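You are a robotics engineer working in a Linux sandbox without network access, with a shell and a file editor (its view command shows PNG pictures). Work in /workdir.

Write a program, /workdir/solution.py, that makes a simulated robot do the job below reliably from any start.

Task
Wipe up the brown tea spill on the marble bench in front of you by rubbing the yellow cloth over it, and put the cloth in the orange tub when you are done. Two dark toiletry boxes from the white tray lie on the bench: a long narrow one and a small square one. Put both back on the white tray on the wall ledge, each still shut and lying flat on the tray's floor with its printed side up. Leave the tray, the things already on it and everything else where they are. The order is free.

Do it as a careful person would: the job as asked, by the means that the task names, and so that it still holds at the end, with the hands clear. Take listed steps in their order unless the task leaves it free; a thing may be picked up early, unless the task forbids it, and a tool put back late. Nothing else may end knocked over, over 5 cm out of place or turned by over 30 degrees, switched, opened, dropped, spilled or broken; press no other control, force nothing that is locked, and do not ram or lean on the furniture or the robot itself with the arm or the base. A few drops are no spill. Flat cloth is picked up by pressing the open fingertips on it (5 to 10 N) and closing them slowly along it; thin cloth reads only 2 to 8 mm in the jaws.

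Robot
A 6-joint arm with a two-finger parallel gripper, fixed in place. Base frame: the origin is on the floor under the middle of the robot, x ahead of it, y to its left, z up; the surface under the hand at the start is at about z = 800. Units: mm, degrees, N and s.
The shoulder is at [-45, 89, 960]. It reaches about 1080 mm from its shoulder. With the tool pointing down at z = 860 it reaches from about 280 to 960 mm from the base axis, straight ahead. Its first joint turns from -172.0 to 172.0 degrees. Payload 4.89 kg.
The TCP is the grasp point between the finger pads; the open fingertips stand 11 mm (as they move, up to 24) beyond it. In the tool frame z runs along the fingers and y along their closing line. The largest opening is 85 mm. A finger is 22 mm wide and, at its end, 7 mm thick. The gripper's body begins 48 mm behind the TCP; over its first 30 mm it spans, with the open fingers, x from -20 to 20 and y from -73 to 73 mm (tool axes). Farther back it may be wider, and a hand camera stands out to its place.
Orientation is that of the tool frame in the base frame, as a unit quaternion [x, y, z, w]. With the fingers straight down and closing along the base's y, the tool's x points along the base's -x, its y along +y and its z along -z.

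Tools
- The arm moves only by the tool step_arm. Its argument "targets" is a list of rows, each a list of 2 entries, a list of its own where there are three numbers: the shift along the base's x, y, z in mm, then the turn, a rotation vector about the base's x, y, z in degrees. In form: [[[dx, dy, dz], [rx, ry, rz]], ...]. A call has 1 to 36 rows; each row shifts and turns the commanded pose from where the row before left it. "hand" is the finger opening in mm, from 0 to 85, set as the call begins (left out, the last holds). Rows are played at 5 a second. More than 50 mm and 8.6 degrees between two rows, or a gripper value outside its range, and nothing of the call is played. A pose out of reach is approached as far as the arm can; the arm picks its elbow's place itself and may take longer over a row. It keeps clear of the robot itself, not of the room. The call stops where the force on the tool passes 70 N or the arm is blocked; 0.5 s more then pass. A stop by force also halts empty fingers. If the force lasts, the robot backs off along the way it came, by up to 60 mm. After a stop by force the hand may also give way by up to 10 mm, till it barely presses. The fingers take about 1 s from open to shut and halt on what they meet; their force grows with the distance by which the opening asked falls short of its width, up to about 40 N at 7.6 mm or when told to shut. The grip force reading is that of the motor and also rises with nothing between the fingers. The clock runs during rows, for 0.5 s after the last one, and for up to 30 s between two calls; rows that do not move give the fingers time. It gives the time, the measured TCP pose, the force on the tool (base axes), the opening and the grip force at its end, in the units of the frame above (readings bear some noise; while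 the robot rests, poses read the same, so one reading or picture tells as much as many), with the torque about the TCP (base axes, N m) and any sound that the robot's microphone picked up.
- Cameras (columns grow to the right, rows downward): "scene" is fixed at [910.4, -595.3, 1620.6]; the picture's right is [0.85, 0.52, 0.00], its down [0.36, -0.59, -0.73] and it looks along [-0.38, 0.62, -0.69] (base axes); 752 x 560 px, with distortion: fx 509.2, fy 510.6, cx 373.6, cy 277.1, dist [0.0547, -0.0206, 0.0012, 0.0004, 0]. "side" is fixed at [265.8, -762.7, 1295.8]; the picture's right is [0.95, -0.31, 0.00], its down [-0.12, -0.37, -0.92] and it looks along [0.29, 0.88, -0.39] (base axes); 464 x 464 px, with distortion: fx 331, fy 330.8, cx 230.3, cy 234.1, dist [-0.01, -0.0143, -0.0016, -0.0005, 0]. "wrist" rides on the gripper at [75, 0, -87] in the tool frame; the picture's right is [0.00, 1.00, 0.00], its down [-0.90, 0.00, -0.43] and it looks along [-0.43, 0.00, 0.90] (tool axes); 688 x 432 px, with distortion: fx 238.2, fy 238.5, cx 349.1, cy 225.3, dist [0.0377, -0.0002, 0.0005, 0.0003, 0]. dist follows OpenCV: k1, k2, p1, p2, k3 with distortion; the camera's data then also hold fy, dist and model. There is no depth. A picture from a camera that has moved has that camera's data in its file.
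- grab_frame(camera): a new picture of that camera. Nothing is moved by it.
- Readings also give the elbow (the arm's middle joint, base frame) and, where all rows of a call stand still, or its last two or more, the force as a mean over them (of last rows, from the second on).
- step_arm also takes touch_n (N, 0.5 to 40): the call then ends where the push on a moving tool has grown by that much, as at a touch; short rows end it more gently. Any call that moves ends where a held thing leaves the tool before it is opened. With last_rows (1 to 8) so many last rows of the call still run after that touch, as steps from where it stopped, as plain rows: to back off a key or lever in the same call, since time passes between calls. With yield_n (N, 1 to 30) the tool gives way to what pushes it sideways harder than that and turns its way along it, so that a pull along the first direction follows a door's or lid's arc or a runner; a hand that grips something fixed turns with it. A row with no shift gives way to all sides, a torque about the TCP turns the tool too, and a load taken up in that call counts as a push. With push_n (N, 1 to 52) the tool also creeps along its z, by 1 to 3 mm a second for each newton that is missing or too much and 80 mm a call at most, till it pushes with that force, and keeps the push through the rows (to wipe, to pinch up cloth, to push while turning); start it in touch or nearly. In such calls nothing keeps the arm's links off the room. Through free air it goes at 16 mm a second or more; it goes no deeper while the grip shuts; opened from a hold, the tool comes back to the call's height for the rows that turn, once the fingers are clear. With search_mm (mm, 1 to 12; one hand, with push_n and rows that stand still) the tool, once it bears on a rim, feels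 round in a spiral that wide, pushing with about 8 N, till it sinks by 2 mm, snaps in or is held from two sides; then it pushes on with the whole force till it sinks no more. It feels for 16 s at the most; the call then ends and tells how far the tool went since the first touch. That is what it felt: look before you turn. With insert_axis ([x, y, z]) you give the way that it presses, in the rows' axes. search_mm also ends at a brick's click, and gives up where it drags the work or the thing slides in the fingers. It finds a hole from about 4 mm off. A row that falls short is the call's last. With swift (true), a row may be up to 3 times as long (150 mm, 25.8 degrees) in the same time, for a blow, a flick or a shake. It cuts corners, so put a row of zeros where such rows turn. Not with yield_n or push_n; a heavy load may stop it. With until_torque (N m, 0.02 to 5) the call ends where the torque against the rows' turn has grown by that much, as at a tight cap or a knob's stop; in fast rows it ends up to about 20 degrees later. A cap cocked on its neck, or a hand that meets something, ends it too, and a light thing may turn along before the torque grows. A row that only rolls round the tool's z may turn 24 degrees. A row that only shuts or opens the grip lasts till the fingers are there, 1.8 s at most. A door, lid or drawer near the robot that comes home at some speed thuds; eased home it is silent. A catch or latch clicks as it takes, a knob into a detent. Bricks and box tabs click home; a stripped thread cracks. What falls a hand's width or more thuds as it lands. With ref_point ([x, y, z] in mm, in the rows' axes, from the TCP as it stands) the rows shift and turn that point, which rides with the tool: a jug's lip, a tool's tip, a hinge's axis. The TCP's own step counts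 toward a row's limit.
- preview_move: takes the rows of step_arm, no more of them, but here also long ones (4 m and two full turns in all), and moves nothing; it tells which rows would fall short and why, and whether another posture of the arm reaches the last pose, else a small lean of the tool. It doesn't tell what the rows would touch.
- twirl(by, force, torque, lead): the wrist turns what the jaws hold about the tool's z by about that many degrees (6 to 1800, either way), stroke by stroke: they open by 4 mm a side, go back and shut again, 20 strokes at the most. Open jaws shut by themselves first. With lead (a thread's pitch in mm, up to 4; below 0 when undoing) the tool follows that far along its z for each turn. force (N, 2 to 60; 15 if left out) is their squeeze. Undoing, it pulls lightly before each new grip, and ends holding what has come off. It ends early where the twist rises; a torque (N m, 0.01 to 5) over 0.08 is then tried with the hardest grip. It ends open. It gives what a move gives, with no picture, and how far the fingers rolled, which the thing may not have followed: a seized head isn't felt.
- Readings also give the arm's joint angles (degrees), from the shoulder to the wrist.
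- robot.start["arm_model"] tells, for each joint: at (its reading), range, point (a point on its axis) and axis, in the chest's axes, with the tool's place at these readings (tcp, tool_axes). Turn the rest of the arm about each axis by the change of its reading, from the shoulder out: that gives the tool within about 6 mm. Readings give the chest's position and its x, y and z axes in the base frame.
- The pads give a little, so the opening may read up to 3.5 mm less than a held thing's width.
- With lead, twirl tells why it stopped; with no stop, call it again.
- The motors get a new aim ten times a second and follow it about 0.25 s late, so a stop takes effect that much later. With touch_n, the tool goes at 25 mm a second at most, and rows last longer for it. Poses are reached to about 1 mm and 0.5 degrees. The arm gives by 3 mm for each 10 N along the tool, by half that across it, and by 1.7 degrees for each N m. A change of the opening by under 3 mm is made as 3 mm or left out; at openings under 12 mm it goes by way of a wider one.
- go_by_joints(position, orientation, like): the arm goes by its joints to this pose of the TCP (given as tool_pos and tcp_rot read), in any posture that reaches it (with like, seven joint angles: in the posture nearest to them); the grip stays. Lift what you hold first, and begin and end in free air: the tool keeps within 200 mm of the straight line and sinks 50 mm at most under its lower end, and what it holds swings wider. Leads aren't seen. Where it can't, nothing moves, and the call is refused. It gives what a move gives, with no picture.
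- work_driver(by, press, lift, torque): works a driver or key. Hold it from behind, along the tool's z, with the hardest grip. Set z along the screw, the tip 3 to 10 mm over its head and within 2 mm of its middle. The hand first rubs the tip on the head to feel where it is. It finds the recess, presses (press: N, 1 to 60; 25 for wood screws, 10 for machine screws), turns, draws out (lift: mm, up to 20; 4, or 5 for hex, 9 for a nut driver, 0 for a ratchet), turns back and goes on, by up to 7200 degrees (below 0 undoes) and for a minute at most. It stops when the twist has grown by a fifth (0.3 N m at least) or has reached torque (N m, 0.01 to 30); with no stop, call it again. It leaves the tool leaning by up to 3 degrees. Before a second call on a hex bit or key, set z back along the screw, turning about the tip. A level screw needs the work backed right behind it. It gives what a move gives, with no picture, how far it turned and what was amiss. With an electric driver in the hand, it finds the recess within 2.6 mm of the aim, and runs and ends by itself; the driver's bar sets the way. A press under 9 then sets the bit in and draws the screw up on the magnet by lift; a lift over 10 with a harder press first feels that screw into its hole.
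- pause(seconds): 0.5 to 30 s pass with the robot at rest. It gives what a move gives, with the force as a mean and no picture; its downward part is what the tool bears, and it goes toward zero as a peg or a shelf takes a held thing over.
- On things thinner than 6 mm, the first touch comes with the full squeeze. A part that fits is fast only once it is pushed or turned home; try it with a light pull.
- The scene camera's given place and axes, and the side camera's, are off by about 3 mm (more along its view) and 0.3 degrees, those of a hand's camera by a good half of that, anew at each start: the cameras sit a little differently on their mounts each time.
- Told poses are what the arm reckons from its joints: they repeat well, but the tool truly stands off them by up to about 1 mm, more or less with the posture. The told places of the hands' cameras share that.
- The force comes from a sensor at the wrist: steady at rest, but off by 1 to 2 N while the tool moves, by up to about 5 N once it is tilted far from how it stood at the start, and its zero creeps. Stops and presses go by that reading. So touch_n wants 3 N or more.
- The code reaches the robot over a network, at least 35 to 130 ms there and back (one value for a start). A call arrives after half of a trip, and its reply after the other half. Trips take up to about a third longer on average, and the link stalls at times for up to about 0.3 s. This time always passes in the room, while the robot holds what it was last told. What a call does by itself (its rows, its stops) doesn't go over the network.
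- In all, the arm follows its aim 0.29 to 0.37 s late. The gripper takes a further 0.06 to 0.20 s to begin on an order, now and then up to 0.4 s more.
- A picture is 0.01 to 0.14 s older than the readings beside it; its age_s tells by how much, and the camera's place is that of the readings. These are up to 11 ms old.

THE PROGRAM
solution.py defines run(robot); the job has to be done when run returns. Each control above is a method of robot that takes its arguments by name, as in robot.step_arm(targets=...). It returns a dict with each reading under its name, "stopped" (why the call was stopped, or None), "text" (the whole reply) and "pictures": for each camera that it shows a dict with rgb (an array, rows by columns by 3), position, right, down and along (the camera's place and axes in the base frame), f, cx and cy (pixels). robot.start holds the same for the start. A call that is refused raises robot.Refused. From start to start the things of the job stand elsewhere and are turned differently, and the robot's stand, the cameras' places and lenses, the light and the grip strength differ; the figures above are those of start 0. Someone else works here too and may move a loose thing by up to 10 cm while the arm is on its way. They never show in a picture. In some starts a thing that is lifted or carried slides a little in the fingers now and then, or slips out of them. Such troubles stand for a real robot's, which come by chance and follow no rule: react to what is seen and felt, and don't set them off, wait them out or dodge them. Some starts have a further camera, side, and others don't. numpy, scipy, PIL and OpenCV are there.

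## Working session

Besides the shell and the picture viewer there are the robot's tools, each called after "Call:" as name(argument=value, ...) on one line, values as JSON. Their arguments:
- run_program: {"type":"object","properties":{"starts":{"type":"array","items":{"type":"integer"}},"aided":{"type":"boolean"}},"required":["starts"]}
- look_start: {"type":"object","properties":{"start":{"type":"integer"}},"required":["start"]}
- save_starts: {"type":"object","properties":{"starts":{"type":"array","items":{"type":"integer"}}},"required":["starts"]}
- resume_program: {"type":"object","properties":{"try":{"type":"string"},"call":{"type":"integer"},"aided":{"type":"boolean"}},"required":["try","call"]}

Start 0 reads:
t: 0.0
tool_pos: [299.5, 490.3, 1102.9]
tcp_rot: [-0.001, 1.0, 0.0, 0.001]
contact_force: [0.0, 0.0, 0.0]
wrist_torque: [0.0, 0.0, 0.0]
width: 85.1
finger_force: 0.1
joint angles: [49.8, 5.2, 0.0, 90.4, 95.7, 90.0, 49.7]
elbow: [80.1, 34.2, 1383.0]
chest position: [-0.1, -0.2, 959.9]
chest axes: [[1.0, -0.0002, 0.0], [0.0002, 1.0, 0.0], [0.0, 0.0, 1.0]]
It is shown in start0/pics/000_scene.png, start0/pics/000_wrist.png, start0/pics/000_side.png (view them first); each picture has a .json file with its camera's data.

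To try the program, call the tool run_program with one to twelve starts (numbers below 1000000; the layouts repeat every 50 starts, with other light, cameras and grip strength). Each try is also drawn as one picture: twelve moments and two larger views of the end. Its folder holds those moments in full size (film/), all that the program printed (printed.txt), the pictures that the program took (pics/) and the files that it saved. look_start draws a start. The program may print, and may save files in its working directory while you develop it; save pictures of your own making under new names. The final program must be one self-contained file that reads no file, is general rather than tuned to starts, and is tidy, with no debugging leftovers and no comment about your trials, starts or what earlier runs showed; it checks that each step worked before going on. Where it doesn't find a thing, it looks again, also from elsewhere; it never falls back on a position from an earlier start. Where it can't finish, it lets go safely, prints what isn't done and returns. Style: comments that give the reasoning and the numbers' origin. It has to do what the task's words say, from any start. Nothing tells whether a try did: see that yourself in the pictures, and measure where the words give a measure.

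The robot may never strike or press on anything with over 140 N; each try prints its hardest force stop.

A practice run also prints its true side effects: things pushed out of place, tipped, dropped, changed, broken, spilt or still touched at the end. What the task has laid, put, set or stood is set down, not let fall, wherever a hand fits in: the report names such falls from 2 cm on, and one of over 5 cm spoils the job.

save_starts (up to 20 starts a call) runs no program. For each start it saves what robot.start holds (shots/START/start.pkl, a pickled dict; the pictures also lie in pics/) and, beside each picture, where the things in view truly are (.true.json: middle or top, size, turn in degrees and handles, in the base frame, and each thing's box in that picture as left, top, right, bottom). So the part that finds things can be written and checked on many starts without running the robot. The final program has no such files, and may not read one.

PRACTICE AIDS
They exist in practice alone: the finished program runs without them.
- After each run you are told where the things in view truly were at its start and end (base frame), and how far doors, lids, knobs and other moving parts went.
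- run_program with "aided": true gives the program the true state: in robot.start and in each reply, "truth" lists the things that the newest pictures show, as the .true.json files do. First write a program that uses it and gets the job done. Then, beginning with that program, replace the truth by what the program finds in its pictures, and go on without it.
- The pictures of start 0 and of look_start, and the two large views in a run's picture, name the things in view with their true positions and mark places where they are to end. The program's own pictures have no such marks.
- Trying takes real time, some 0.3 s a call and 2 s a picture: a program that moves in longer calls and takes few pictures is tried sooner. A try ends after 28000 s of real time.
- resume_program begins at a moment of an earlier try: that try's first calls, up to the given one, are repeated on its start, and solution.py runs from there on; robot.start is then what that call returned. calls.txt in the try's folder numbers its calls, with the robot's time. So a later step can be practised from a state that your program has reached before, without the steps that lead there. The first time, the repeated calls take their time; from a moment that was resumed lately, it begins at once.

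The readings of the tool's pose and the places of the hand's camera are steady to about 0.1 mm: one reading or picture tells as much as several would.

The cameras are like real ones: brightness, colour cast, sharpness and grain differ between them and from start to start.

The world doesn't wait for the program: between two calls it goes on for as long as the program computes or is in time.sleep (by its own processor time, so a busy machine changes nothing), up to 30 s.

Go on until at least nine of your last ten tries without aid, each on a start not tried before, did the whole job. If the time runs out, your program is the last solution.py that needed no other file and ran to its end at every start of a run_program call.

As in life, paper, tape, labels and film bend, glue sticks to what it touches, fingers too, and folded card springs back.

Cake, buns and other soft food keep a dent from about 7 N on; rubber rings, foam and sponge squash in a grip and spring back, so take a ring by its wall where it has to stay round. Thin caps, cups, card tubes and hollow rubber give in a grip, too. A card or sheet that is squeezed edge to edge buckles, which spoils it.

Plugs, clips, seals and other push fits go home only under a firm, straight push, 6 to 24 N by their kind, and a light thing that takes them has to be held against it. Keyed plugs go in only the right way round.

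```bash
cd /workdir; ls -laR . | head -50; cat start0/pics/*.json; nproc; free -g; python3 -c "import cv2, scipy, numpy; print(cv2.__version__, scipy.__version__, numpy.__version__)"; pip list 2>/dev/null
```

```text
.:
total 16
drwxr-xr-x  4 agent agent 4096 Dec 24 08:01 .
drwxr-xr-x 22 root  root  4096 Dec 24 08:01 ..
drwxr-xr-x  2 agent agent 4096 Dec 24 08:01 pics
drwxr-xr-x  3 agent agent 4096 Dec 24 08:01 start0

./pics:
total 8
drwxr-xr-x 2 agent agent 4096 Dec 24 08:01 .
drwxr-xr-x 4 agent agent 4096 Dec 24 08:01 ..

./start0:
total 12
drwxr-xr-x 3 agent agent 4096 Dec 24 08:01 .
drwxr-xr-x 4 agent agent 4096 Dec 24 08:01 ..
drwxr-xr-x 2 agent agent 4096 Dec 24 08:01 pics

./start0/pics:
total 1312
drwxr-xr-x 2 agent agent   4096 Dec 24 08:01 .
drwxr-xr-x 3 agent agent   4096 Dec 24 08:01 ..
-rw-r--r-- 1 agent agent    273 Jan  1  1970 000_scene.json
-rw-r--r-- 1 agent agent 696826 Jan  1  1970 000_scene.png
-rw-r--r-- 1 agent agent    274 Jan  1  1970 000_side.json
-rw-r--r-- 1 agent agent 275204 Jan  1  1970 000_side.png
-rw-r--r-- 1 agent agent    269 Jan  1  1970 000_wrist.json
-rw-r--r-- 1 agent agent 342851 Jan  1  1970 000_wrist.png
{"position": [910.4, -595.3, 1620.6], "right": [0.8536, 0.521, 0.0], "down": [0.3579, -0.5865, -0.7266], "along": [-0.3785, 0.6202, -0.6871], "f": 509.2, "cx": 373.6, "cy": 277.1, "fy": 510.6, "dist": [0.0547, -0.0206, 0.0012, 0.0004, 0], "model": "radial", "age_s": 0.061}{"position": [265.8, -762.7, 1295.8], "right": [0.9506, -0.3103, 0.0], "down": [-0.1198, -0.3669, -0.9225], "along": [0.2862, 0.877, -0.386], "f": 331.0, "cx": 230.3, "cy": 234.1, "fy": 330.8, "dist": [-0.01, -0.0143, -0.0016, -0.0005, 0], "model": "radial", "age_s": 0.096}{"position": [224.6, 489.7, 1189.3], "right": [0.0005, 1.0, 0.0008], "down": [0.902, -0.0007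, 0.4318], "along": [0.4318, 0.0005, -0.902], "f": 238.2, "cx": 349.1, "cy": 225.3, "fy": 238.5, "dist": [0.0377, -0.0002, 0.0005, 0.0003, 0], "model": "radial", "age_s": 0.027}2
               total        used        free      shared  buff/cache   available
Mem:               3           0           3           0           0           3
Swap:              0           0           0
4.12.0 1.16.1 2.3.5
```

View /workdir/start0/pics/000_scene.png

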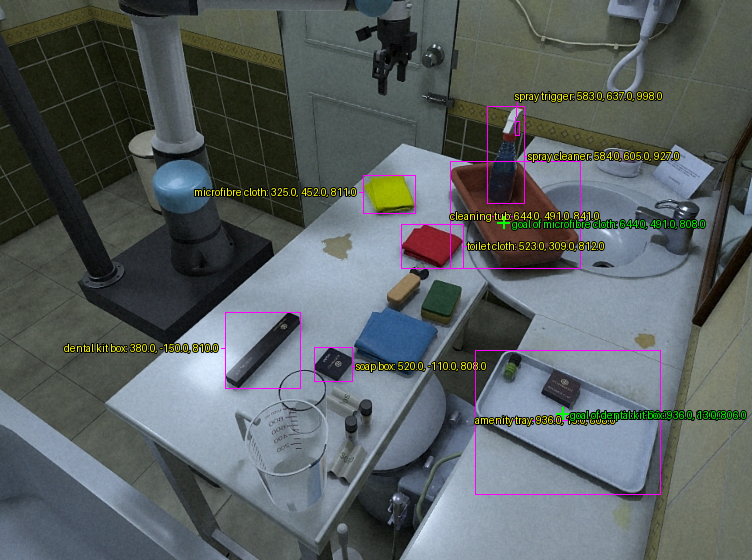

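View /workdir/start0/pics/000_wrist.png

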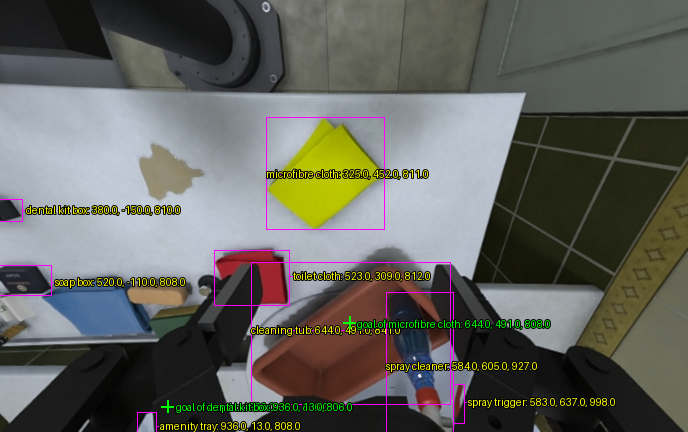

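View /workdir/start0/pics/000_side.png

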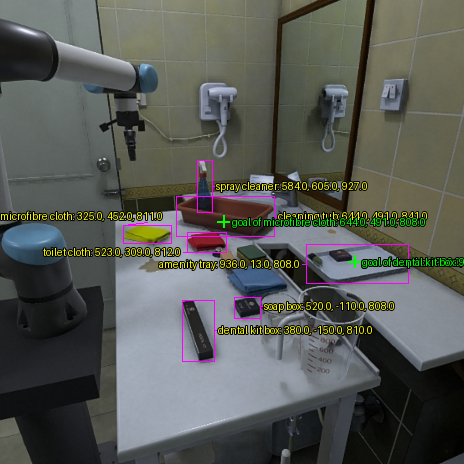

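Call:
save_starts(starts=[0,1,2,3,4,5,6,7,8,9,10,11,12,13,14,15,16,17,18,19])

```text
shots/0: start.pkl, pics/000_scene.true.json, pics/000_wrist.true.json, pics/000_side.true.json
shots/1: start.pkl, pics/000_scene.true.json, pics/000_wrist.true.json, pics/000_side.true.json
shots/2: start.pkl, pics/000_scene.true.json, pics/000_wrist.true.json, pics/000_side.true.json
shots/3: start.pkl, pics/000_scene.true.json, pics/000_wrist.true.json, pics/000_side.true.json
shots/4: start.pkl, pics/000_scene.true.json, pics/000_wrist.true.json, pics/000_side.true.json
shots/5: start.pkl, pics/000_scene.true.json, pics/000_wrist.true.json, pics/000_side.true.json
shots/6: start.pkl, pics/000_scene.true.json, pics/000_wrist.true.json, pics/000_side.true.json
shots/7: start.pkl, pics/000_scene.true.json, pics/000_wrist.true.json, pics/000_side.true.json
shots/8: start.pkl, pics/000_scene.true.json, pics/000_wrist.true.json, pics/000_side.true.json
shots/9: start.pkl, pics/000_scene.true.json, pics/000_wrist.true.json, pics/000_side.true.json
shots/10: start.pkl, pics/000_scene.true.json, pics/000_wrist.true.json, pics/000_side.true.json
shots/11: start.pkl, pics/000_scene.true.json, pics/000_wrist.true.json, pics/000_side.true.json
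shots/12: start.pkl, pics/000_scene.true.json, pics/000_wrist.true.json, pics/000_side.true.json
shots/13: start.pkl, pics/000_scene.true.json, pics/000_wrist.true.json, pics/000_side.true.json
shots/14: start.pkl, pics/000_scene.true.json, pics/000_wrist.true.json, pics/000_side.true.json
shots/15: start.pkl, pics/000_scene.true.json, pics/000_wrist.true.json, pics/000_side.true.json
shots/16: start.pkl, pics/000_scene.true.json, pics/000_wrist.true.json, pics/000_side.true.json
shots/17: start.pkl, pics/000_scene.true.json, pics/000_wrist.true.json, pics/000_side.true.json
shots/18: start.pkl, pics/000_scene.true.json, pics/000_wrist.true.json, pics/000_side.true.json
shots/19: start.pkl, pics/000_scene.true.json, pics/000_wrist.true.json, pics/000_side.true.json
```

Call:
save_starts(starts=[20,21,22,23,24,25,26,27,28,29])

```text
shots/20: start.pkl, pics/000_scene.true.json, pics/000_wrist.true.json, pics/000_side.true.json
shots/21: start.pkl, pics/000_scene.true.json, pics/000_wrist.true.json, pics/000_side.true.json
shots/22: start.pkl, pics/000_scene.true.json, pics/000_wrist.true.json, pics/000_side.true.json
shots/23: start.pkl, pics/000_scene.true.json, pics/000_wrist.true.json, pics/000_side.true.json
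shots/24: start.pkl, pics/000_scene.true.json, pics/000_wrist.true.json, pics/000_side.true.json
shots/25: start.pkl, pics/000_scene.true.json, pics/000_wrist.true.json, pics/000_side.true.json
shots/26: start.pkl, pics/000_scene.true.json, pics/000_wrist.true.json, pics/000_side.true.json
shots/27: start.pkl, pics/000_scene.true.json, pics/000_wrist.true.json, pics/000_side.true.json
shots/28: start.pkl, pics/000_scene.true.json, pics/000_wrist.true.json, pics/000_side.true.json
shots/29: start.pkl, pics/000_scene.true.json, pics/000_wrist.true.json, pics/000_side.true.json
```

```bash
cd /workdir; ls shots/0 shots/0/pics; cat shots/0/pics/000_scene.true.json; echo; python3 -c "
import pickle
d=pickle.load(open('shots/0/start.pkl','rb'))
for k,v in d.items():
    if k=='pictures':
        for c,p in v.items():
            print(c,{a:(b if a!='rgb' else b.shape) for a,b in p.items()})
    else: print(k,repr(v))
"
```

```text
shots/0:
pics
start.pkl

shots/0/pics:
000_scene.json
000_scene.png
000_scene.true.json
000_side.json
000_side.png
000_side.true.json
000_wrist.json
000_wrist.png
000_wrist.true.json
{"time_s": 0.0, "things": [{"name": "microfibre cloth", "centre": [325.0, 452.0, 811.0], "corners": [[409.0, 432.0, 811.0], [314.0, 546.0, 810.0], [234.0, 453.0, 804.0], [336.0, 361.0, 814.0]], "top_z": 823.0, "own_corners": [[240.0, 482.0, 803.0], [247.0, 464.0, 806.0], [234.0, 453.0, 804.0], [242.0, 478.0, 821.0]], "lies_open": 0.3, "box": [363, 175, 415, 213]}, {"name": "cleaning tub", "centre": [644.0, 491.0, 841.0], "size": [380.0, 205.0, 78.0], "yaw": -47.0, "tilt": 1, "foot_top_z": [799.0, 884.0], "box": [450, 161, 580, 268]}, {"name": "soap box", "centre": [520.0, -110.0, 808.0], "size": [52.0, 53.0, 16.0], "yaw": -90.0, "tilt": 0, "foot_top_z": [800.0, 816.0],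 "box": [314, 347, 352, 381]}, {"name": "amenity tray", "centre": [936.0, 13.0, 808.0], "size": [284.0, 178.0, 16.0], "yaw": 0.0, "tilt": 0, "foot_top_z": [800.0, 816.0], "box": [475, 350, 660, 494]}, {"name": "dental kit box", "centre": [380.0, -150.0, 810.0], "size": [190.0, 30.0, 20.0], "yaw": -90.0, "tilt": 0, "foot_top_z": [800.0, 820.0], "box": [225, 312, 300, 388]}, {"name": "spray trigger", "centre": [583.0, 637.0, 998.0], "handles": [[583.0, 642.0, 993.0]], "moves": "turns", "axis": [-1.0, 0.0, -0.02], "pivot": [582.0, 628.0, 1029.0], "now": -0.0, "shut_open": [0.0, 20.0], "box": [515, 121, 519, 135]}, {"name": "spray cleaner", "centre": [584.0, 605.0, 927.0], "size": [95.0, 66.0, 245.0], "yaw": 90.0, "tilt": 1, "foot_top_z": [804.0, 1051.0], "box": [487, 106, 524, 203]}, {"name": "toilet cloth", "centre": [523.0, 309.0, 812.0], "corners": [[575.0, 256.0, 805.0], [581.0, 365.0, 811.0], [455.0, 349.0, 810.0], [470.0, 253.0, 825.0]], "top_z": 832.0, "own_corners": [[476.0, 366.0, 803.0], [471.0, 357.0, 808.0], [455.0, 349.0, 810.0], [474.0, 366.0, 820.0]], "lies_open": 0.28, "box": [401, 224, 463, 268]}]}
stopped None
text 't: 0.0\ntool_pos: [299.5, 490.3, 1102.9]\ntcp_rot: [-0.001, 1.0, 0.0, 0.001]\ncontact_force: [0.0, 0.0, 0.0]\nwrist_torque: [0.0, 0.0, 0.0]\nwidth: 85.1\nfinger_force: 0.1\njoint angles: [49.8, 5.2, 0.0, 90.4, 95.7, 90.0, 49.7]\nelbow: [80.1, 34.2, 1383.0]\nchest position: [-0.1, -0.2, 959.9]\nchest axes: [[1.0, -0.0002, 0.0], [0.0002, 1.0, 0.0], [0.0, 0.0, 1.0]]'
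t 0.0
tool_pos [299.5, 490.3, 1102.9]
tcp_rot [-0.001, 1.0, 0.0, 0.001]
contact_force [0.0, 0.0, 0.0]
wrist_torque [0.0, 0.0, 0.0]
width 85.1
finger_force 0.1
joint angles [49.8, 5.2, 0.0, 90.4, 95.7, 90.0, 49.7]
elbow [80.1, 34.2, 1383.0]
chest position [-0.1, -0.2, 959.9]
chest axes [[1.0, -0.0002, 0.0], [0.0002, 1.0, 0.0], [0.0, 0.0, 1.0]]
scene {'position': array([ 910.4, -595.3, 1620.6]), 'right': array([0.8536, 0.521 , 0.    ]), 'down': array([ 0.3579, -0.5865, -0.7266]), 'along': array([-0.3785,  0.6202, -0.6871]), 'f': 509.2, 'cx': 373.6, 'cy': 277.1, 'fy': 510.6, 'dist': array([ 0.0547, -0.0206,  0.0012,  0.0004,  0.    ]), 'model': 'radial', 'age_s': 0.061, 'rgb': (560, 752, 3)}
wrist {'position': array([ 224.6,  489.7, 1189.3]), 'right': array([5.e-04, 1.e+00, 8.e-04]), 'down': array([ 9.020e-01, -7.000e-04,  4.318e-01]), 'along': array([ 4.318e-01,  5.000e-04, -9.020e-01]), 'f': 238.2, 'cx': 349.1, 'cy': 225.3, 'fy': 238.5, 'dist': array([ 0.0377, -0.0002,  0.0005,  0.0003,  0.    ]), 'model': 'radial', 'age_s': 0.027, 'rgb': (432, 688, 3)}
side {'position': array([ 265.8, -762.7, 1295.8]), 'right': array([ 0.9506, -0.3103,  0.    ]), 'down': array([-0.1198, -0.3669, -0.9225]), 'along': array([ 0.2862,  0.877 , -0.386 ]), 'f': 331.0, 'cx': 230.3, 'cy': 234.1, 'fy': 330.8, 'dist': array([-0.01  , -0.0143, -0.0016, -0.0005,  0.    ]), 'model': 'radial', 'age_s': 0.096, 'rgb': (464, 464, 3)}
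arm_model {'at': [49.77, 5.22, 0.0, 90.39, 95.66, 90.03, 49.7], 'range': [[-170.0, 170.0], [-95.0, 112.0], [0.0, 0.0], [2.0, 164.0], [-66.0, 273.0], [-170.0, 170.0], [-175.0, 175.0]], 'point': [[60.0, 0.0, 0.0], [-45.4, 89.1, 0.0], [-45.4, 89.1, 0.0], [79.6, 34.0, 423.2], [331.6, 331.9, 384.9], [234.6, 413.9, 384.9], [299.3, 490.3, 285.0]], 'axis': [[0.0, 0.0, 1.0], [-0.7634, 0.6459, 0.0], [0.0, 0.0, 0.0], [-0.7634, 0.6459, 0.0], [0.7634, -0.6459, 0.0], [-0.6459, -0.7634, -0.0009], [0.001, 0.0003, -1.0]], 'slides': [False, False, False, False, False, False, False], 'tcp': [299.5, 490.3, 143.0], 'tool_axes': [[-1.0, -0.0012, -0.001], [-0.0012, 1.0, 0.0003], [0.001, 0.0003, -1.0]]}
```

```bash
cd /workdir; mkdir -p v; cat > mont.py <<'E'
import sys,cv2,numpy as np
def mont(files,out,cols=3,scale=1.0,labels=None):
    ims=[]
    for i,f in enumerate(files):
        im=cv2.imread(f) if isinstance(f,str) else f.copy()
        im=cv2.resize(im,None,fx=scale,fy=scale,interpolation=cv2.INTER_AREA if scale<1 else cv2.INTER_CUBIC)
        cv2.putText(im,str(labels[i]) if labels else (f[-28:] if isinstance(f,str) else str(i)),(4,16),0,0.5,(0,255,255),1)
        ims.append(im)
    h=max(i.shape[0] for i in ims);w=max(i.shape[1] for i in ims)
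    rows=(len(ims)+cols-1)//cols
    M=np.zeros((rows*h,cols*w,3),np.uint8)
    for i,im in enumerate(ims):
        M[i//cols*h:i//cols*h+im.shape[0],i%cols*w:i%cols*w+im.shape[1]]=im
    cv2.imwrite(out,M)
if __name__=='__main__':
    mont(sys.argv[4:],sys.argv[1],int(sys.argv[2]),float(sys.argv[3]))
E
python3 mont.py v/a.png 3 0.85 $(for i in 0 1 2 3 4 5 6 7 8; do echo shots/$i/pics/000_scene.png; done)
python3 mont.py v/b.png 3 0.85 $(for i in 9 10 11 12 13 14 15 16 17; do echo shots/$i/pics/000_scene.png; done)
python3 - <<'E'
import json,pickle
for s in range(30):
    T={}
    for c in ['scene','wrist','side']:
        for t in json.load(open(f'shots/{s}/pics/000_{c}.true.json'))['things']: T[t['name']]=t
    d=pickle.load(open(f'shots/{s}/start.pkl','rb'))
    print(s,d['tool_pos'],d['chest position'],d['pictures']['scene']['position'],list(d['pictures']),d['pictures']['wrist']['f'],d['pictures']['scene']['f'])
    print('    ',' | '.join(f"{n.split()[0][:6]} {[int(x) for x in t['centre']]} {t.get('yaw','')} {[int(x) for x in t.get('size',[])]}" for n,t in sorted(T.items()) if n!='spray trigger'))
E
```

```text
0 [299.5, 490.3, 1102.9] [-0.1, -0.2, 959.9] [ 910.4 -595.3 1620.6] ['scene', 'wrist', 'side'] 238.2 509.2
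     amenit [936, 13, 808] 0.0 [284, 178, 16] | cleani [644, 491, 841] -47.0 [380, 205, 78] | dental [380, -150, 810] -90.0 [190, 30, 20] | microf [325, 452, 811]  [] | soap [520, -110, 808] -90.0 [52, 53, 16] | spray [584, 605, 927] 90.0 [95, 66, 245] | toilet [523, 309, 812]  []
1 [439.1, 200.1, 1191.6] [-0.3, 0.1, 960.2] [ 245.3 -631.9 1556.1] ['scene', 'wrist', 'side'] 238.2 526.3
     amenit [903, 95, 808] 73.0 [284, 178, 16] | basin [540, 215, 813] -90.0 [46, 46, 26] | cleani [643, 491, 841] -47.0 [380, 205, 78] | dental [380, -150, 810] -90.0 [190, 30, 20] | microf [325, 452, 811]  [] | nail [545, 130, 817] -96.0 [95, 36, 34] | soap [520, -110, 808] -90.0 [52, 53, 16] | sponge [630, 145, 816]  [] | toilet [523, 309, 812]  []
2 [499.2, 82.1, 1158.1] [0.1, 0.0, 959.9] [ 478.6 -622.  1605.7] ['scene', 'wrist', 'side'] 238.2 534.8
     amenit [962, 122, 808] -89.0 [284, 178, 16] | basin [540, 265, 813] -90.0 [46, 46, 26] | bath [640, -130, 827] -90.0 [21, 21, 54] | cleani [643, 541, 841] -47.0 [380, 205, 78] | dental [380, -100, 810] -90.0 [190, 30, 20] | dental [380, -4, 810]  [] | glass [595, 53, 811]  [] | lid [635, -170, 849] -90.0 [21, 21, 16] | microf [325, 502, 811]  [] | nail [545, 180, 817] -96.0 [95, 36, 34] | soap [520, -60, 808] -90.0 [52, 53, 16] | soap [520, -33, 808]  [] | soap [584, -119, 807]  [] | sponge [630, 195, 816]  [] | tumble [545, -180, 846] -90.0 [80, 78, 92]
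3 [516.1, -2.8, 1183.0] [-0.0, -0.1, 960.0] [ 169.7  921.3 1786.7] ['scene', 'wrist', 'side'] 238.2 548.2
     amenit [973, 135, 808] -93.0 [284, 178, 16] | bath [640, -130, 827] -90.0 [21, 21, 54] | cleani [644, 541, 841] -47.0 [380, 205, 78] | dental [380, -100, 810] -90.0 [190, 30, 20] | dental [380, -4, 810]  [] | glass [595, 53, 811]  [] | lid [635, -170, 849] -90.0 [21, 21, 16] | lotion [635, -170, 827] -90.0 [21, 21, 54] | measur [576, -280, 873] 180.0 [166, 115, 145] | microf [325, 502, 811]  [] | nail [545, 180, 817] -96.0 [95, 36, 34] | soap [520, -60, 808] -90.0 [52, 53, 16] | soap [520, -33, 808]  [] | soap [584, -119, 807]  [] | tumble [545, -180, 846] -90.0 [80, 78, 92]
4 [421.1, -259.5, 1156.2] [-0.1, -0.2, 960.2] [ 868.7 -782.5 1646.8] ['scene', 'wrist', 'side'] 238.2 641.0
     amenit [962, -136, 808] 60.0 [284, 178, 16] | bath [640, -230, 827] -90.0 [21, 21, 54] | cleani [644, 441, 841] -47.0 [380, 205, 78] | dental [380, -200, 810] -90.0 [190, 30, 20] | glass [595, -47, 811]  [] | lid [640, -230, 849] -90.0 [21, 21, 16] | lotion [635, -270, 827] -90.0 [21, 21, 54] | measur [576, -380, 873] 180.0 [166, 115, 145] | microf [325, 402, 811]  [] | soap [520, -160, 808] -90.0 [52, 53, 16] | soap [652, -311, 807]  [] | tumble [545, -280, 846] -90.0 [80, 78, 92]
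5 [557.8, 322.8, 1123.2] [0.1, 0.1, 960.0] [ 922.2  863.2 1883.3] ['scene', 'wrist', 'side'] 238.2 608.3
     amenit [1033, -29, 808] -92.0 [284, 178, 16] | basin [590, 215, 813] -90.0 [46, 46, 26] | cleani [694, 491, 841] -47.0 [380, 205, 78] | dental [430, -150, 810] -90.0 [190, 30, 20] | microf [375, 452, 811]  [] | nail [595, 130, 817] -96.0 [95, 36, 34] | soap [570, -110, 808] -90.0 [52, 53, 16] | sponge [680, 145, 816]  [] | spray [634, 605, 927] 90.0 [95, 66, 245] | toilet [573, 309, 812]  []
6 [559.6, -29.4, 1195.2] [0.2, -0.1, 960.0] [ 105.5  573.2 1886. ] ['scene', 'wrist', 'side'] 238.2 614.7
     amenit [954, 26, 808] -3.0 [284, 178, 16] | basin [540, 165, 813] -90.0 [46, 46, 26] | bath [640, -230, 827] -90.0 [21, 21, 54] | cleani [644, 441, 841] -47.0 [380, 205, 78] | dental [380, -200, 810] -90.0 [190, 30, 20] | dental [380, -104, 810]  [] | glass [595, -47, 811]  [] | lid [635, -270, 849] -90.0 [21, 21, 16] | microf [325, 402, 811]  [] | nail [545, 80, 817] -96.0 [95, 36, 34] | soap [520, -160, 808] -90.0 [52, 53, 16] | soap [520, -133, 808]  [] | soap [584, -219, 807]  [] | sponge [630, 95, 816]  [] | tumble [545, -280, 846] -90.0 [80, 78, 92]
7 [443.5, 259.8, 1159.5] [-0.0, -0.1, 960.1] [ 350.3 -506.7 1822. ] ['scene', 'wrist', 'side'] 238.2 498.4
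     amenit [961, 16, 808] 68.0 [284, 178, 16] | basin [540, 165, 813] -90.0 [46, 46, 26] | cleani [644, 441, 841] -47.0 [380, 205, 78] | dental [380, -200, 810] -90.0 [190, 30, 20] | microf [325, 402, 811]  [] | nail [545, 80, 817] -96.0 [95, 36, 34] | soap [520, -160, 808] -90.0 [52, 53, 16] | sponge [630, 95, 816]  [] | spray [584, 555, 927] 90.0 [95, 66, 245] | toilet [523, 259, 812]  []
8 [537.6, 157.2, 1140.9] [-0.2, -0.1, 960.2] [-149.   723.2 1672.1] ['scene', 'wrist', 'side'] 238.2 741.9
     amenit [965, 16, 808] 101.0 [284, 178, 16] | basin [540, 215, 813] -90.0 [46, 46, 26] | cleani [644, 491, 841] -47.0 [380, 205, 78] | dental [380, -150, 810] -90.0 [190, 30, 20] | dental [380, -54, 810]  [] | glass [595, 3, 811]  [] | microf [325, 452, 811]  [] | nail [545, 130, 817] -96.0 [95, 36, 34] | soap [520, -110, 808] -90.0 [52, 53, 16] | soap [520, -83, 808]  [] | sponge [630, 145, 816]  [] | toilet [523, 309, 812]  []
9 [518.4, -212.6, 1150.5] [-0.1, -0.0, 960.1] [ 944.6  793.3 1842.9] ['scene', 'wrist', 'side'] 238.2 589.6
     amenit [905, 108, 808] -84.0 [284, 178, 16] | bath [640, -130, 827] -90.0 [21, 21, 54] | cleani [643, 541, 841] -47.0 [380, 205, 78] | dental [380, -100, 810] -90.0 [190, 30, 20] | dental [380, -4, 810]  [] | glass [595, 53, 811]  [] | lid [640, -130, 849] -90.0 [21, 21, 16] | lotion [635, -170, 827] -90.0 [21, 21, 54] | measur [576, -280, 873] 180.0 [166, 115, 145] | microf [325, 502, 811]  [] | soap [520, -60, 808] -90.0 [52, 53, 16] | soap [520, -33, 808]  [] | soap [652, -211, 807]  [] | tumble [545, -180, 846] -90.0 [80, 78, 92]
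10 [645.3, -15.1, 1119.4] [-0.1, 0.1, 960.1] [   2.5  814.4 1756.9] ['scene', 'wrist', 'side'] 238.2 725.5
     amenit [992, -30, 808] 59.0 [284, 178, 16] | bath [690, -180, 827] -90.0 [21, 21, 54] | cleani [693, 491, 841] -47.0 [380, 205, 78] | dental [430, -150, 810] -90.0 [190, 30, 20] | dental [430, -54, 810]  [] | glass [645, 3, 811]  [] | lid [685, -220, 849] -90.0 [21, 21, 16] | lotion [685, -220, 827] -90.0 [21, 21, 54] | microf [375, 452, 811]  [] | nail [595, 130, 817] -96.0 [95, 36, 34] | soap [570, -110, 808] -90.0 [52, 53, 16] | soap [570, -83, 808]  [] | soap [634, -169, 807]  [] | sponge [680, 145, 816]  [] | tumble [595, -230, 846] -90.0 [80, 78, 92]
11 [553.4, -86.2, 1178.4] [0.0, -0.1, 960.1] [1016.2 -254.2 1891.4] ['scene', 'wrist', 'side'] 238.2 481.7
     amenit [995, 171, 808] -173.0 [284, 178, 16] | bath [690, -130, 827] -90.0 [21, 21, 54] | cleani [693, 541, 841] -47.0 [380, 205, 78] | dental [430, -100, 810] -90.0 [190, 30, 20] | glass [645, 53, 811]  [] | lid [685, -170, 849] -90.0 [21, 21, 16] | lotion [685, -170, 827] -90.0 [21, 21, 54] | measur [626, -280, 873] 180.0 [166, 115, 145] | microf [375, 502, 811]  [] | nail [595, 180, 817] -96.0 [95, 36, 34] | soap [570, -60, 808] -90.0 [52, 53, 16] | soap [702, -211, 807]  [] | tumble [595, -180, 846] -90.0 [80, 78, 92]
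12 [626.8, 15.2, 1133.4] [-0.0, 0.0, 959.9] [ 143.9  721.7 1921. ] ['scene', 'wrist', 'side'] 238.2 594.2
     amenit [946, -38, 808] 161.0 [284, 178, 16] | basin [540, 215, 813] -90.0 [46, 46, 26] | bath [640, -180, 827] -90.0 [21, 21, 54] | cleani [643, 491, 841] -47.0 [380, 205, 78] | dental [380, -150, 810] -90.0 [190, 30, 20] | glass [595, 3, 811]  [] | lid [635, -220, 849] -90.0 [21, 21, 16] | lotion [635, -220, 827] -90.0 [21, 21, 54] | microf [325, 452, 811]  [] | nail [545, 130, 817] -96.0 [95, 36, 34] | soap [520, -110, 808] -90.0 [52, 53, 16] | soap [520, -83, 808]  [] | soap [584, -169, 807]  [] | sponge [630, 145, 816]  [] | tumble [545, -230, 846] -90.0 [80, 78, 92]
13 [492.8, -56.6, 1201.3] [-0.1, -0.2, 960.0] [ 921.9 -630.4 1545.3] ['scene', 'wrist', 'side'] 238.2 520.1
     amenit [920, 76, 808] 69.0 [284, 178, 16] | bath [640, -180, 827] -90.0 [21, 21, 54] | cleani [643, 491, 841] -47.0 [380, 205, 78] | dental [380, -150, 810] -90.0 [190, 30, 20] | glass [595, 3, 811]  [] | lid [635, -220, 849] -90.0 [21, 21, 16] | lotion [635, -220, 827] -90.0 [21, 21, 54] | measur [576, -330, 873] 180.0 [166, 115, 145] | microf [325, 452, 811]  [] | nail [545, 130, 817] -96.0 [95, 36, 34] | soap [520, -110, 808] -90.0 [52, 53, 16] | soap [520, -83, 808]  [] | soap [584, -169, 807]  [] | tumble [545, -230, 846] -90.0 [80, 78, 92]
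14 [442.1, 449.0, 1119.9] [-0.0, -0.0, 960.1] [ 757.5 -759.4 1599.8] ['scene', 'wrist', 'side'] 238.2 519.0
     amenit [949, -40, 808] 59.0 [284, 178, 16] | basin [540, 165, 813] -90.0 [46, 46, 26] | cleani [644, 441, 841] -47.0 [380, 205, 78] | dental [380, -200, 810] -90.0 [190, 30, 20] | microf [325, 402, 811]  [] | soap [520, -160, 808] -90.0 [52, 53, 16] | spray [584, 555, 927] 90.0 [95, 66, 245] | toilet [523, 259, 812]  []
15 [546.3, -125.0, 1170.1] [-0.0, 0.1, 960.1] [1028.  -408.2 1872.4] ['scene', 'wrist', 'side'] 238.2 400.7
     amenit [1010, -40, 808] 71.0 [284, 178, 16] | bath [690, -230, 827] -90.0 [21, 21, 54] | cleani [694, 441, 841] -47.0 [380, 205, 78] | dental [430, -200, 810] -90.0 [190, 30, 20] | glass [645, -47, 811]  [] | lid [685, -270, 849] -90.0 [21, 21, 16] | lotion [685, -270, 827] -90.0 [21, 21, 54] | measur [626, -380, 873] 180.0 [166, 115, 145] | microf [375, 402, 811]  [] | nail [595, 80, 817] -96.0 [95, 36, 34] | soap [570, -160, 808] -90.0 [52, 53, 16] | soap [570, -133, 808]  [] | soap [702, -311, 807]  [] | tumble [595, -280, 846] -90.0 [80, 78, 92]
16 [311.0, 335.0, 1139.4] [-0.1, -0.1, 959.9] [ 768.2 -474.9 1891.8] ['scene', 'wrist', 'side'] 238.2 471.2
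     amenit [964, -27, 808] -113.0 [284, 178, 16] | basin [540, 215, 813] -90.0 [46, 46, 26] | cleani [644, 491, 841] -47.0 [380, 205, 78] | dental [380, -150, 810] -90.0 [190, 30, 20] | microf [325, 452, 811]  [] | nail [545, 130, 817] -96.0 [95, 36, 34] | soap [520, -110, 808] -90.0 [52, 53, 16] | toilet [523, 309, 812]  []
17 [321.8, 454.2, 1165.3] [0.0, 0.1, 960.2] [ 514.9 -707.9 1707.8] ['scene', 'wrist', 'side'] 238.2 527.4
     amenit [950, -51, 808] 128.0 [284, 178, 16] | cleani [644, 441, 841] -47.0 [380, 205, 78] | dental [380, -200, 810] -90.0 [190, 30, 20] | microf [325, 402, 811]  [] | soap [520, -160, 808] -90.0 [52, 53, 16] | spray [584, 555, 927] 90.0 [95, 66, 245]
18 [555.9, 69.4, 1155.0] [0.0, -0.1, 960.1] [ 915.7 -264.2 1866.3] ['scene', 'wrist', 'side'] 238.2 410.8
     amenit [902, 46, 808] 97.0 [284, 178, 16] | basin [540, 215, 813] -90.0 [46, 46, 26] | bath [640, -180, 827] -90.0 [21, 21, 54] | cleani [644, 491, 841] -47.0 [380, 205, 78] | dental [380, -150, 810] -90.0 [190, 30, 20] | dental [380, -54, 810]  [] | glass [595, 3, 811]  [] | lid [635, -220, 849] -90.0 [21, 21, 16] | microf [325, 452, 811]  [] | nail [545, 130, 817] -96.0 [95, 36, 34] | soap [520, -110, 808] -90.0 [52, 53, 16] | soap [520, -83, 808]  [] | soap [584, -169, 807]  [] | sponge [630, 145, 816]  [] | toilet [523, 309, 812]  []
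19 [259.6, 496.9, 1172.7] [-0.1, -0.0, 960.0] [ 424.7 -580.1 1696.3] ['scene', 'wrist', 'side'] 238.2 533.0
     amenit [946, 29, 808] -84.0 [284, 178, 16] | cleani [643, 541, 841] -47.0 [380, 205, 78] | dental [380, -100, 810] -90.0 [190, 30, 20] | microf [325, 502, 811]  [] | soap [520, -60, 808] -90.0 [52, 53, 16]
20 [531.8, 56.0, 1119.1] [0.1, 0.0, 960.1] [ 211.4  949.5 1919.8] ['scene', 'wrist', 'side'] 238.2 595.0
     amenit [973, -8, 808] 96.0 [284, 178, 16] | bath [640, -80, 827] -90.0 [21, 21, 54] | cleani [644, 591, 841] -47.0 [380, 205, 78] | dental [380, -50, 810] -90.0 [190, 30, 20] | dental [380, 46, 810]  [] | glass [595, 103, 811]  [] | lid [635, -120, 849] -90.0 [21, 21, 16] | lotion [635, -120, 827] -90.0 [21, 21, 54] | microf [325, 552, 811]  [] | nail [545, 230, 817] -96.0 [95, 36, 34] | soap [520, -10, 808] -90.0 [52, 53, 16] | soap [520, 17, 808]  [] | soap [584, -69, 807]  [] | sponge [630, 245, 816]  [] | tumble [545, -130, 846] -90.0 [80, 78, 92]
21 [568.3, 248.9, 1134.1] [-0.1, -0.1, 960.0] [-283.7  693.1 1525.8] ['scene', 'wrist', 'side'] 238.2 546.4
     amenit [934, 116, 808] 165.0 [284, 178, 16] | basin [540, 265, 813] -90.0 [46, 46, 26] | cleani [643, 541, 841] -47.0 [380, 205, 78] | dental [380, -100, 810] -90.0 [190, 30, 20] | glass [595, 53, 811]  [] | microf [325, 502, 811]  [] | nail [545, 180, 817] -96.0 [95, 36, 34] | soap [520, -60, 808] -90.0 [52, 53, 16] | soap [520, -33, 808]  [] | sponge [630, 195, 816]  [] | toilet [523, 359, 812]  []
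22 [513.4, 34.1, 1129.2] [-0.1, -0.0, 960.0] [ 137.7  774.6 1845.9] ['scene', 'wrist', 'side'] 238.2 594.7
     amenit [985, 152, 808] -15.0 [284, 178, 16] | basin [590, 265, 813] -90.0 [46, 46, 26] | bath [690, -130, 827] -90.0 [21, 21, 54] | cleani [694, 541, 841] -47.0 [380, 205, 78] | dental [430, -100, 810] -90.0 [190, 30, 20] | dental [430, -4, 810]  [] | glass [645, 53, 811]  [] | lid [685, -170, 849] -90.0 [21, 21, 16] | microf [375, 502, 811]  [] | nail [595, 180, 817] -96.0 [95, 36, 34] | soap [570, -60, 808] -90.0 [52, 53, 16] | soap [570, -33, 808]  [] | soap [634, -119, 807]  [] | sponge [680, 195, 816]  [] | tumble [595, -180, 846] -90.0 [80, 78, 92]
23 [273.0, 467.8, 1112.8] [-0.1, -0.0, 960.0] [ 702.8 -683.7 1582.5] ['scene', 'wrist', 'side'] 238.2 519.2
     amenit [996, 4, 808] -85.0 [284, 178, 16] | cleani [694, 541, 841] -47.0 [380, 205, 78] | dental [430, -100, 810] -90.0 [190, 30, 20] | microf [375, 502, 811]  [] | soap [570, -60, 808] -90.0 [52, 53, 16] | toilet [573, 359, 812]  []
24 [455.5, 422.3, 1097.3] [-0.1, 0.2, 959.8] [ 388.  -603.3 1777.7] ['scene', 'wrist', 'side'] 238.2 542.7
     amenit [937, -46, 808] 119.0 [284, 178, 16] | basin [540, 215, 813] -90.0 [46, 46, 26] | cleani [644, 491, 841] -47.0 [380, 205, 78] | dental [380, -150, 810] -90.0 [190, 30, 20] | microf [325, 452, 811]  [] | nail [545, 130, 817] -96.0 [95, 36, 34] | soap [520, -110, 808] -90.0 [52, 53, 16] | sponge [630, 145, 816]  [] | spray [584, 605, 927] 90.0 [95, 66, 245] | toilet [523, 309, 812]  []
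25 [551.7, -94.8, 1132.3] [-0.0, -0.1, 959.8] [1021.6  809.  1785.1] ['scene', 'wrist', 'side'] 238.2 622.1
     amenit [1007, -7, 808] -179.0 [284, 178, 16] | bath [690, -230, 827] -90.0 [21, 21, 54] | cleani [693, 441, 841] -47.0 [380, 205, 78] | dental [430, -200, 810] -90.0 [190, 30, 20] | dental [430, -104, 810]  [] | glass [645, -47, 811]  [] | lid [685, -270, 849] -90.0 [21, 21, 16] | lotion [685, -270, 827] -90.0 [21, 21, 54] | microf [375, 402, 811]  [] | nail [595, 80, 817] -96.0 [95, 36, 34] | soap [570, -160, 808] -90.0 [52, 53, 16] | soap [570, -133, 808]  [] | soap [634, -219, 807]  [] | sponge [680, 95, 816]  [] | tumble [595, -280, 846] -90.0 [80, 78, 92]
26 [494.8, 124.9, 1095.2] [0.1, 0.1, 960.1] [ 996.2 -352.9 1883.9] ['scene', 'wrist', 'side'] 238.2 414.3
     amenit [988, 29, 808] 45.0 [284, 178, 16] | basin [590, 265, 813] -90.0 [46, 46, 26] | bath [690, -130, 827] -90.0 [21, 21, 54] | cleani [693, 541, 841] -47.0 [380, 205, 78] | dental [430, -100, 810] -90.0 [190, 30, 20] | dental [430, -4, 810]  [] | glass [645, 53, 811]  [] | lid [690, -130, 849] -90.0 [21, 21, 16] | microf [375, 502, 811]  [] | nail [595, 180, 817] -96.0 [95, 36, 34] | soap [570, -60, 808] -90.0 [52, 53, 16] | soap [570, -33, 808]  [] | soap [634, -119, 807]  [] | sponge [680, 195, 816]  [] | toilet [573, 359, 812]  [] | tumble [595, -180, 846] -90.0 [80, 78, 92]
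27 [459.7, 107.5, 1154.2] [-0.1, 0.1, 960.1] [ 677.1 -696.2 1782.7] ['scene', 'wrist', 'side'] 238.2 539.3
     amenit [987, -137, 808] -71.0 [284, 178, 16] | basin [590, 165, 813] -90.0 [46, 46, 26] | cleani [693, 441, 841] -47.0 [380, 205, 78] | dental [430, -200, 810] -90.0 [190, 30, 20] | dental [430, -104, 810]  [] | glass [645, -47, 811]  [] | microf [375, 402, 811]  [] | nail [595, 80, 817] -96.0 [95, 36, 34] | soap [570, -160, 808] -90.0 [52, 53, 16] | soap [570, -133, 808]  [] | sponge [680, 95, 816]  [] | toilet [573, 259, 812]  []
28 [343.3, 321.1, 1180.0] [0.1, 0.1, 960.0] [ 946.6 -523.  1726.6] ['scene', 'wrist', 'side'] 238.2 460.6
     amenit [920, -59, 808] -2.0 [284, 178, 16] | basin [540, 215, 813] -90.0 [46, 46, 26] | cleani [643, 491, 841] -47.0 [380, 205, 78] | dental [380, -150, 810] -90.0 [190, 30, 20] | microf [325, 452, 811]  [] | soap [520, -110, 808] -90.0 [52, 53, 16] | toilet [523, 309, 812]  []
29 [249.6, 383.5, 1178.8] [-0.1, 0.1, 959.9] [ 667.6 -411.3 1861.2] ['scene', 'wrist', 'side'] 238.2 558.2
     amenit [942, 121, 808] -55.0 [284, 178, 16] | cleani [643, 541, 841] -47.0 [380, 205, 78] | dental [380, -100, 810] -90.0 [190, 30, 20] | microf [325, 502, 811]  [] | soap [520, -60, 808] -90.0 [52, 53, 16]
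```

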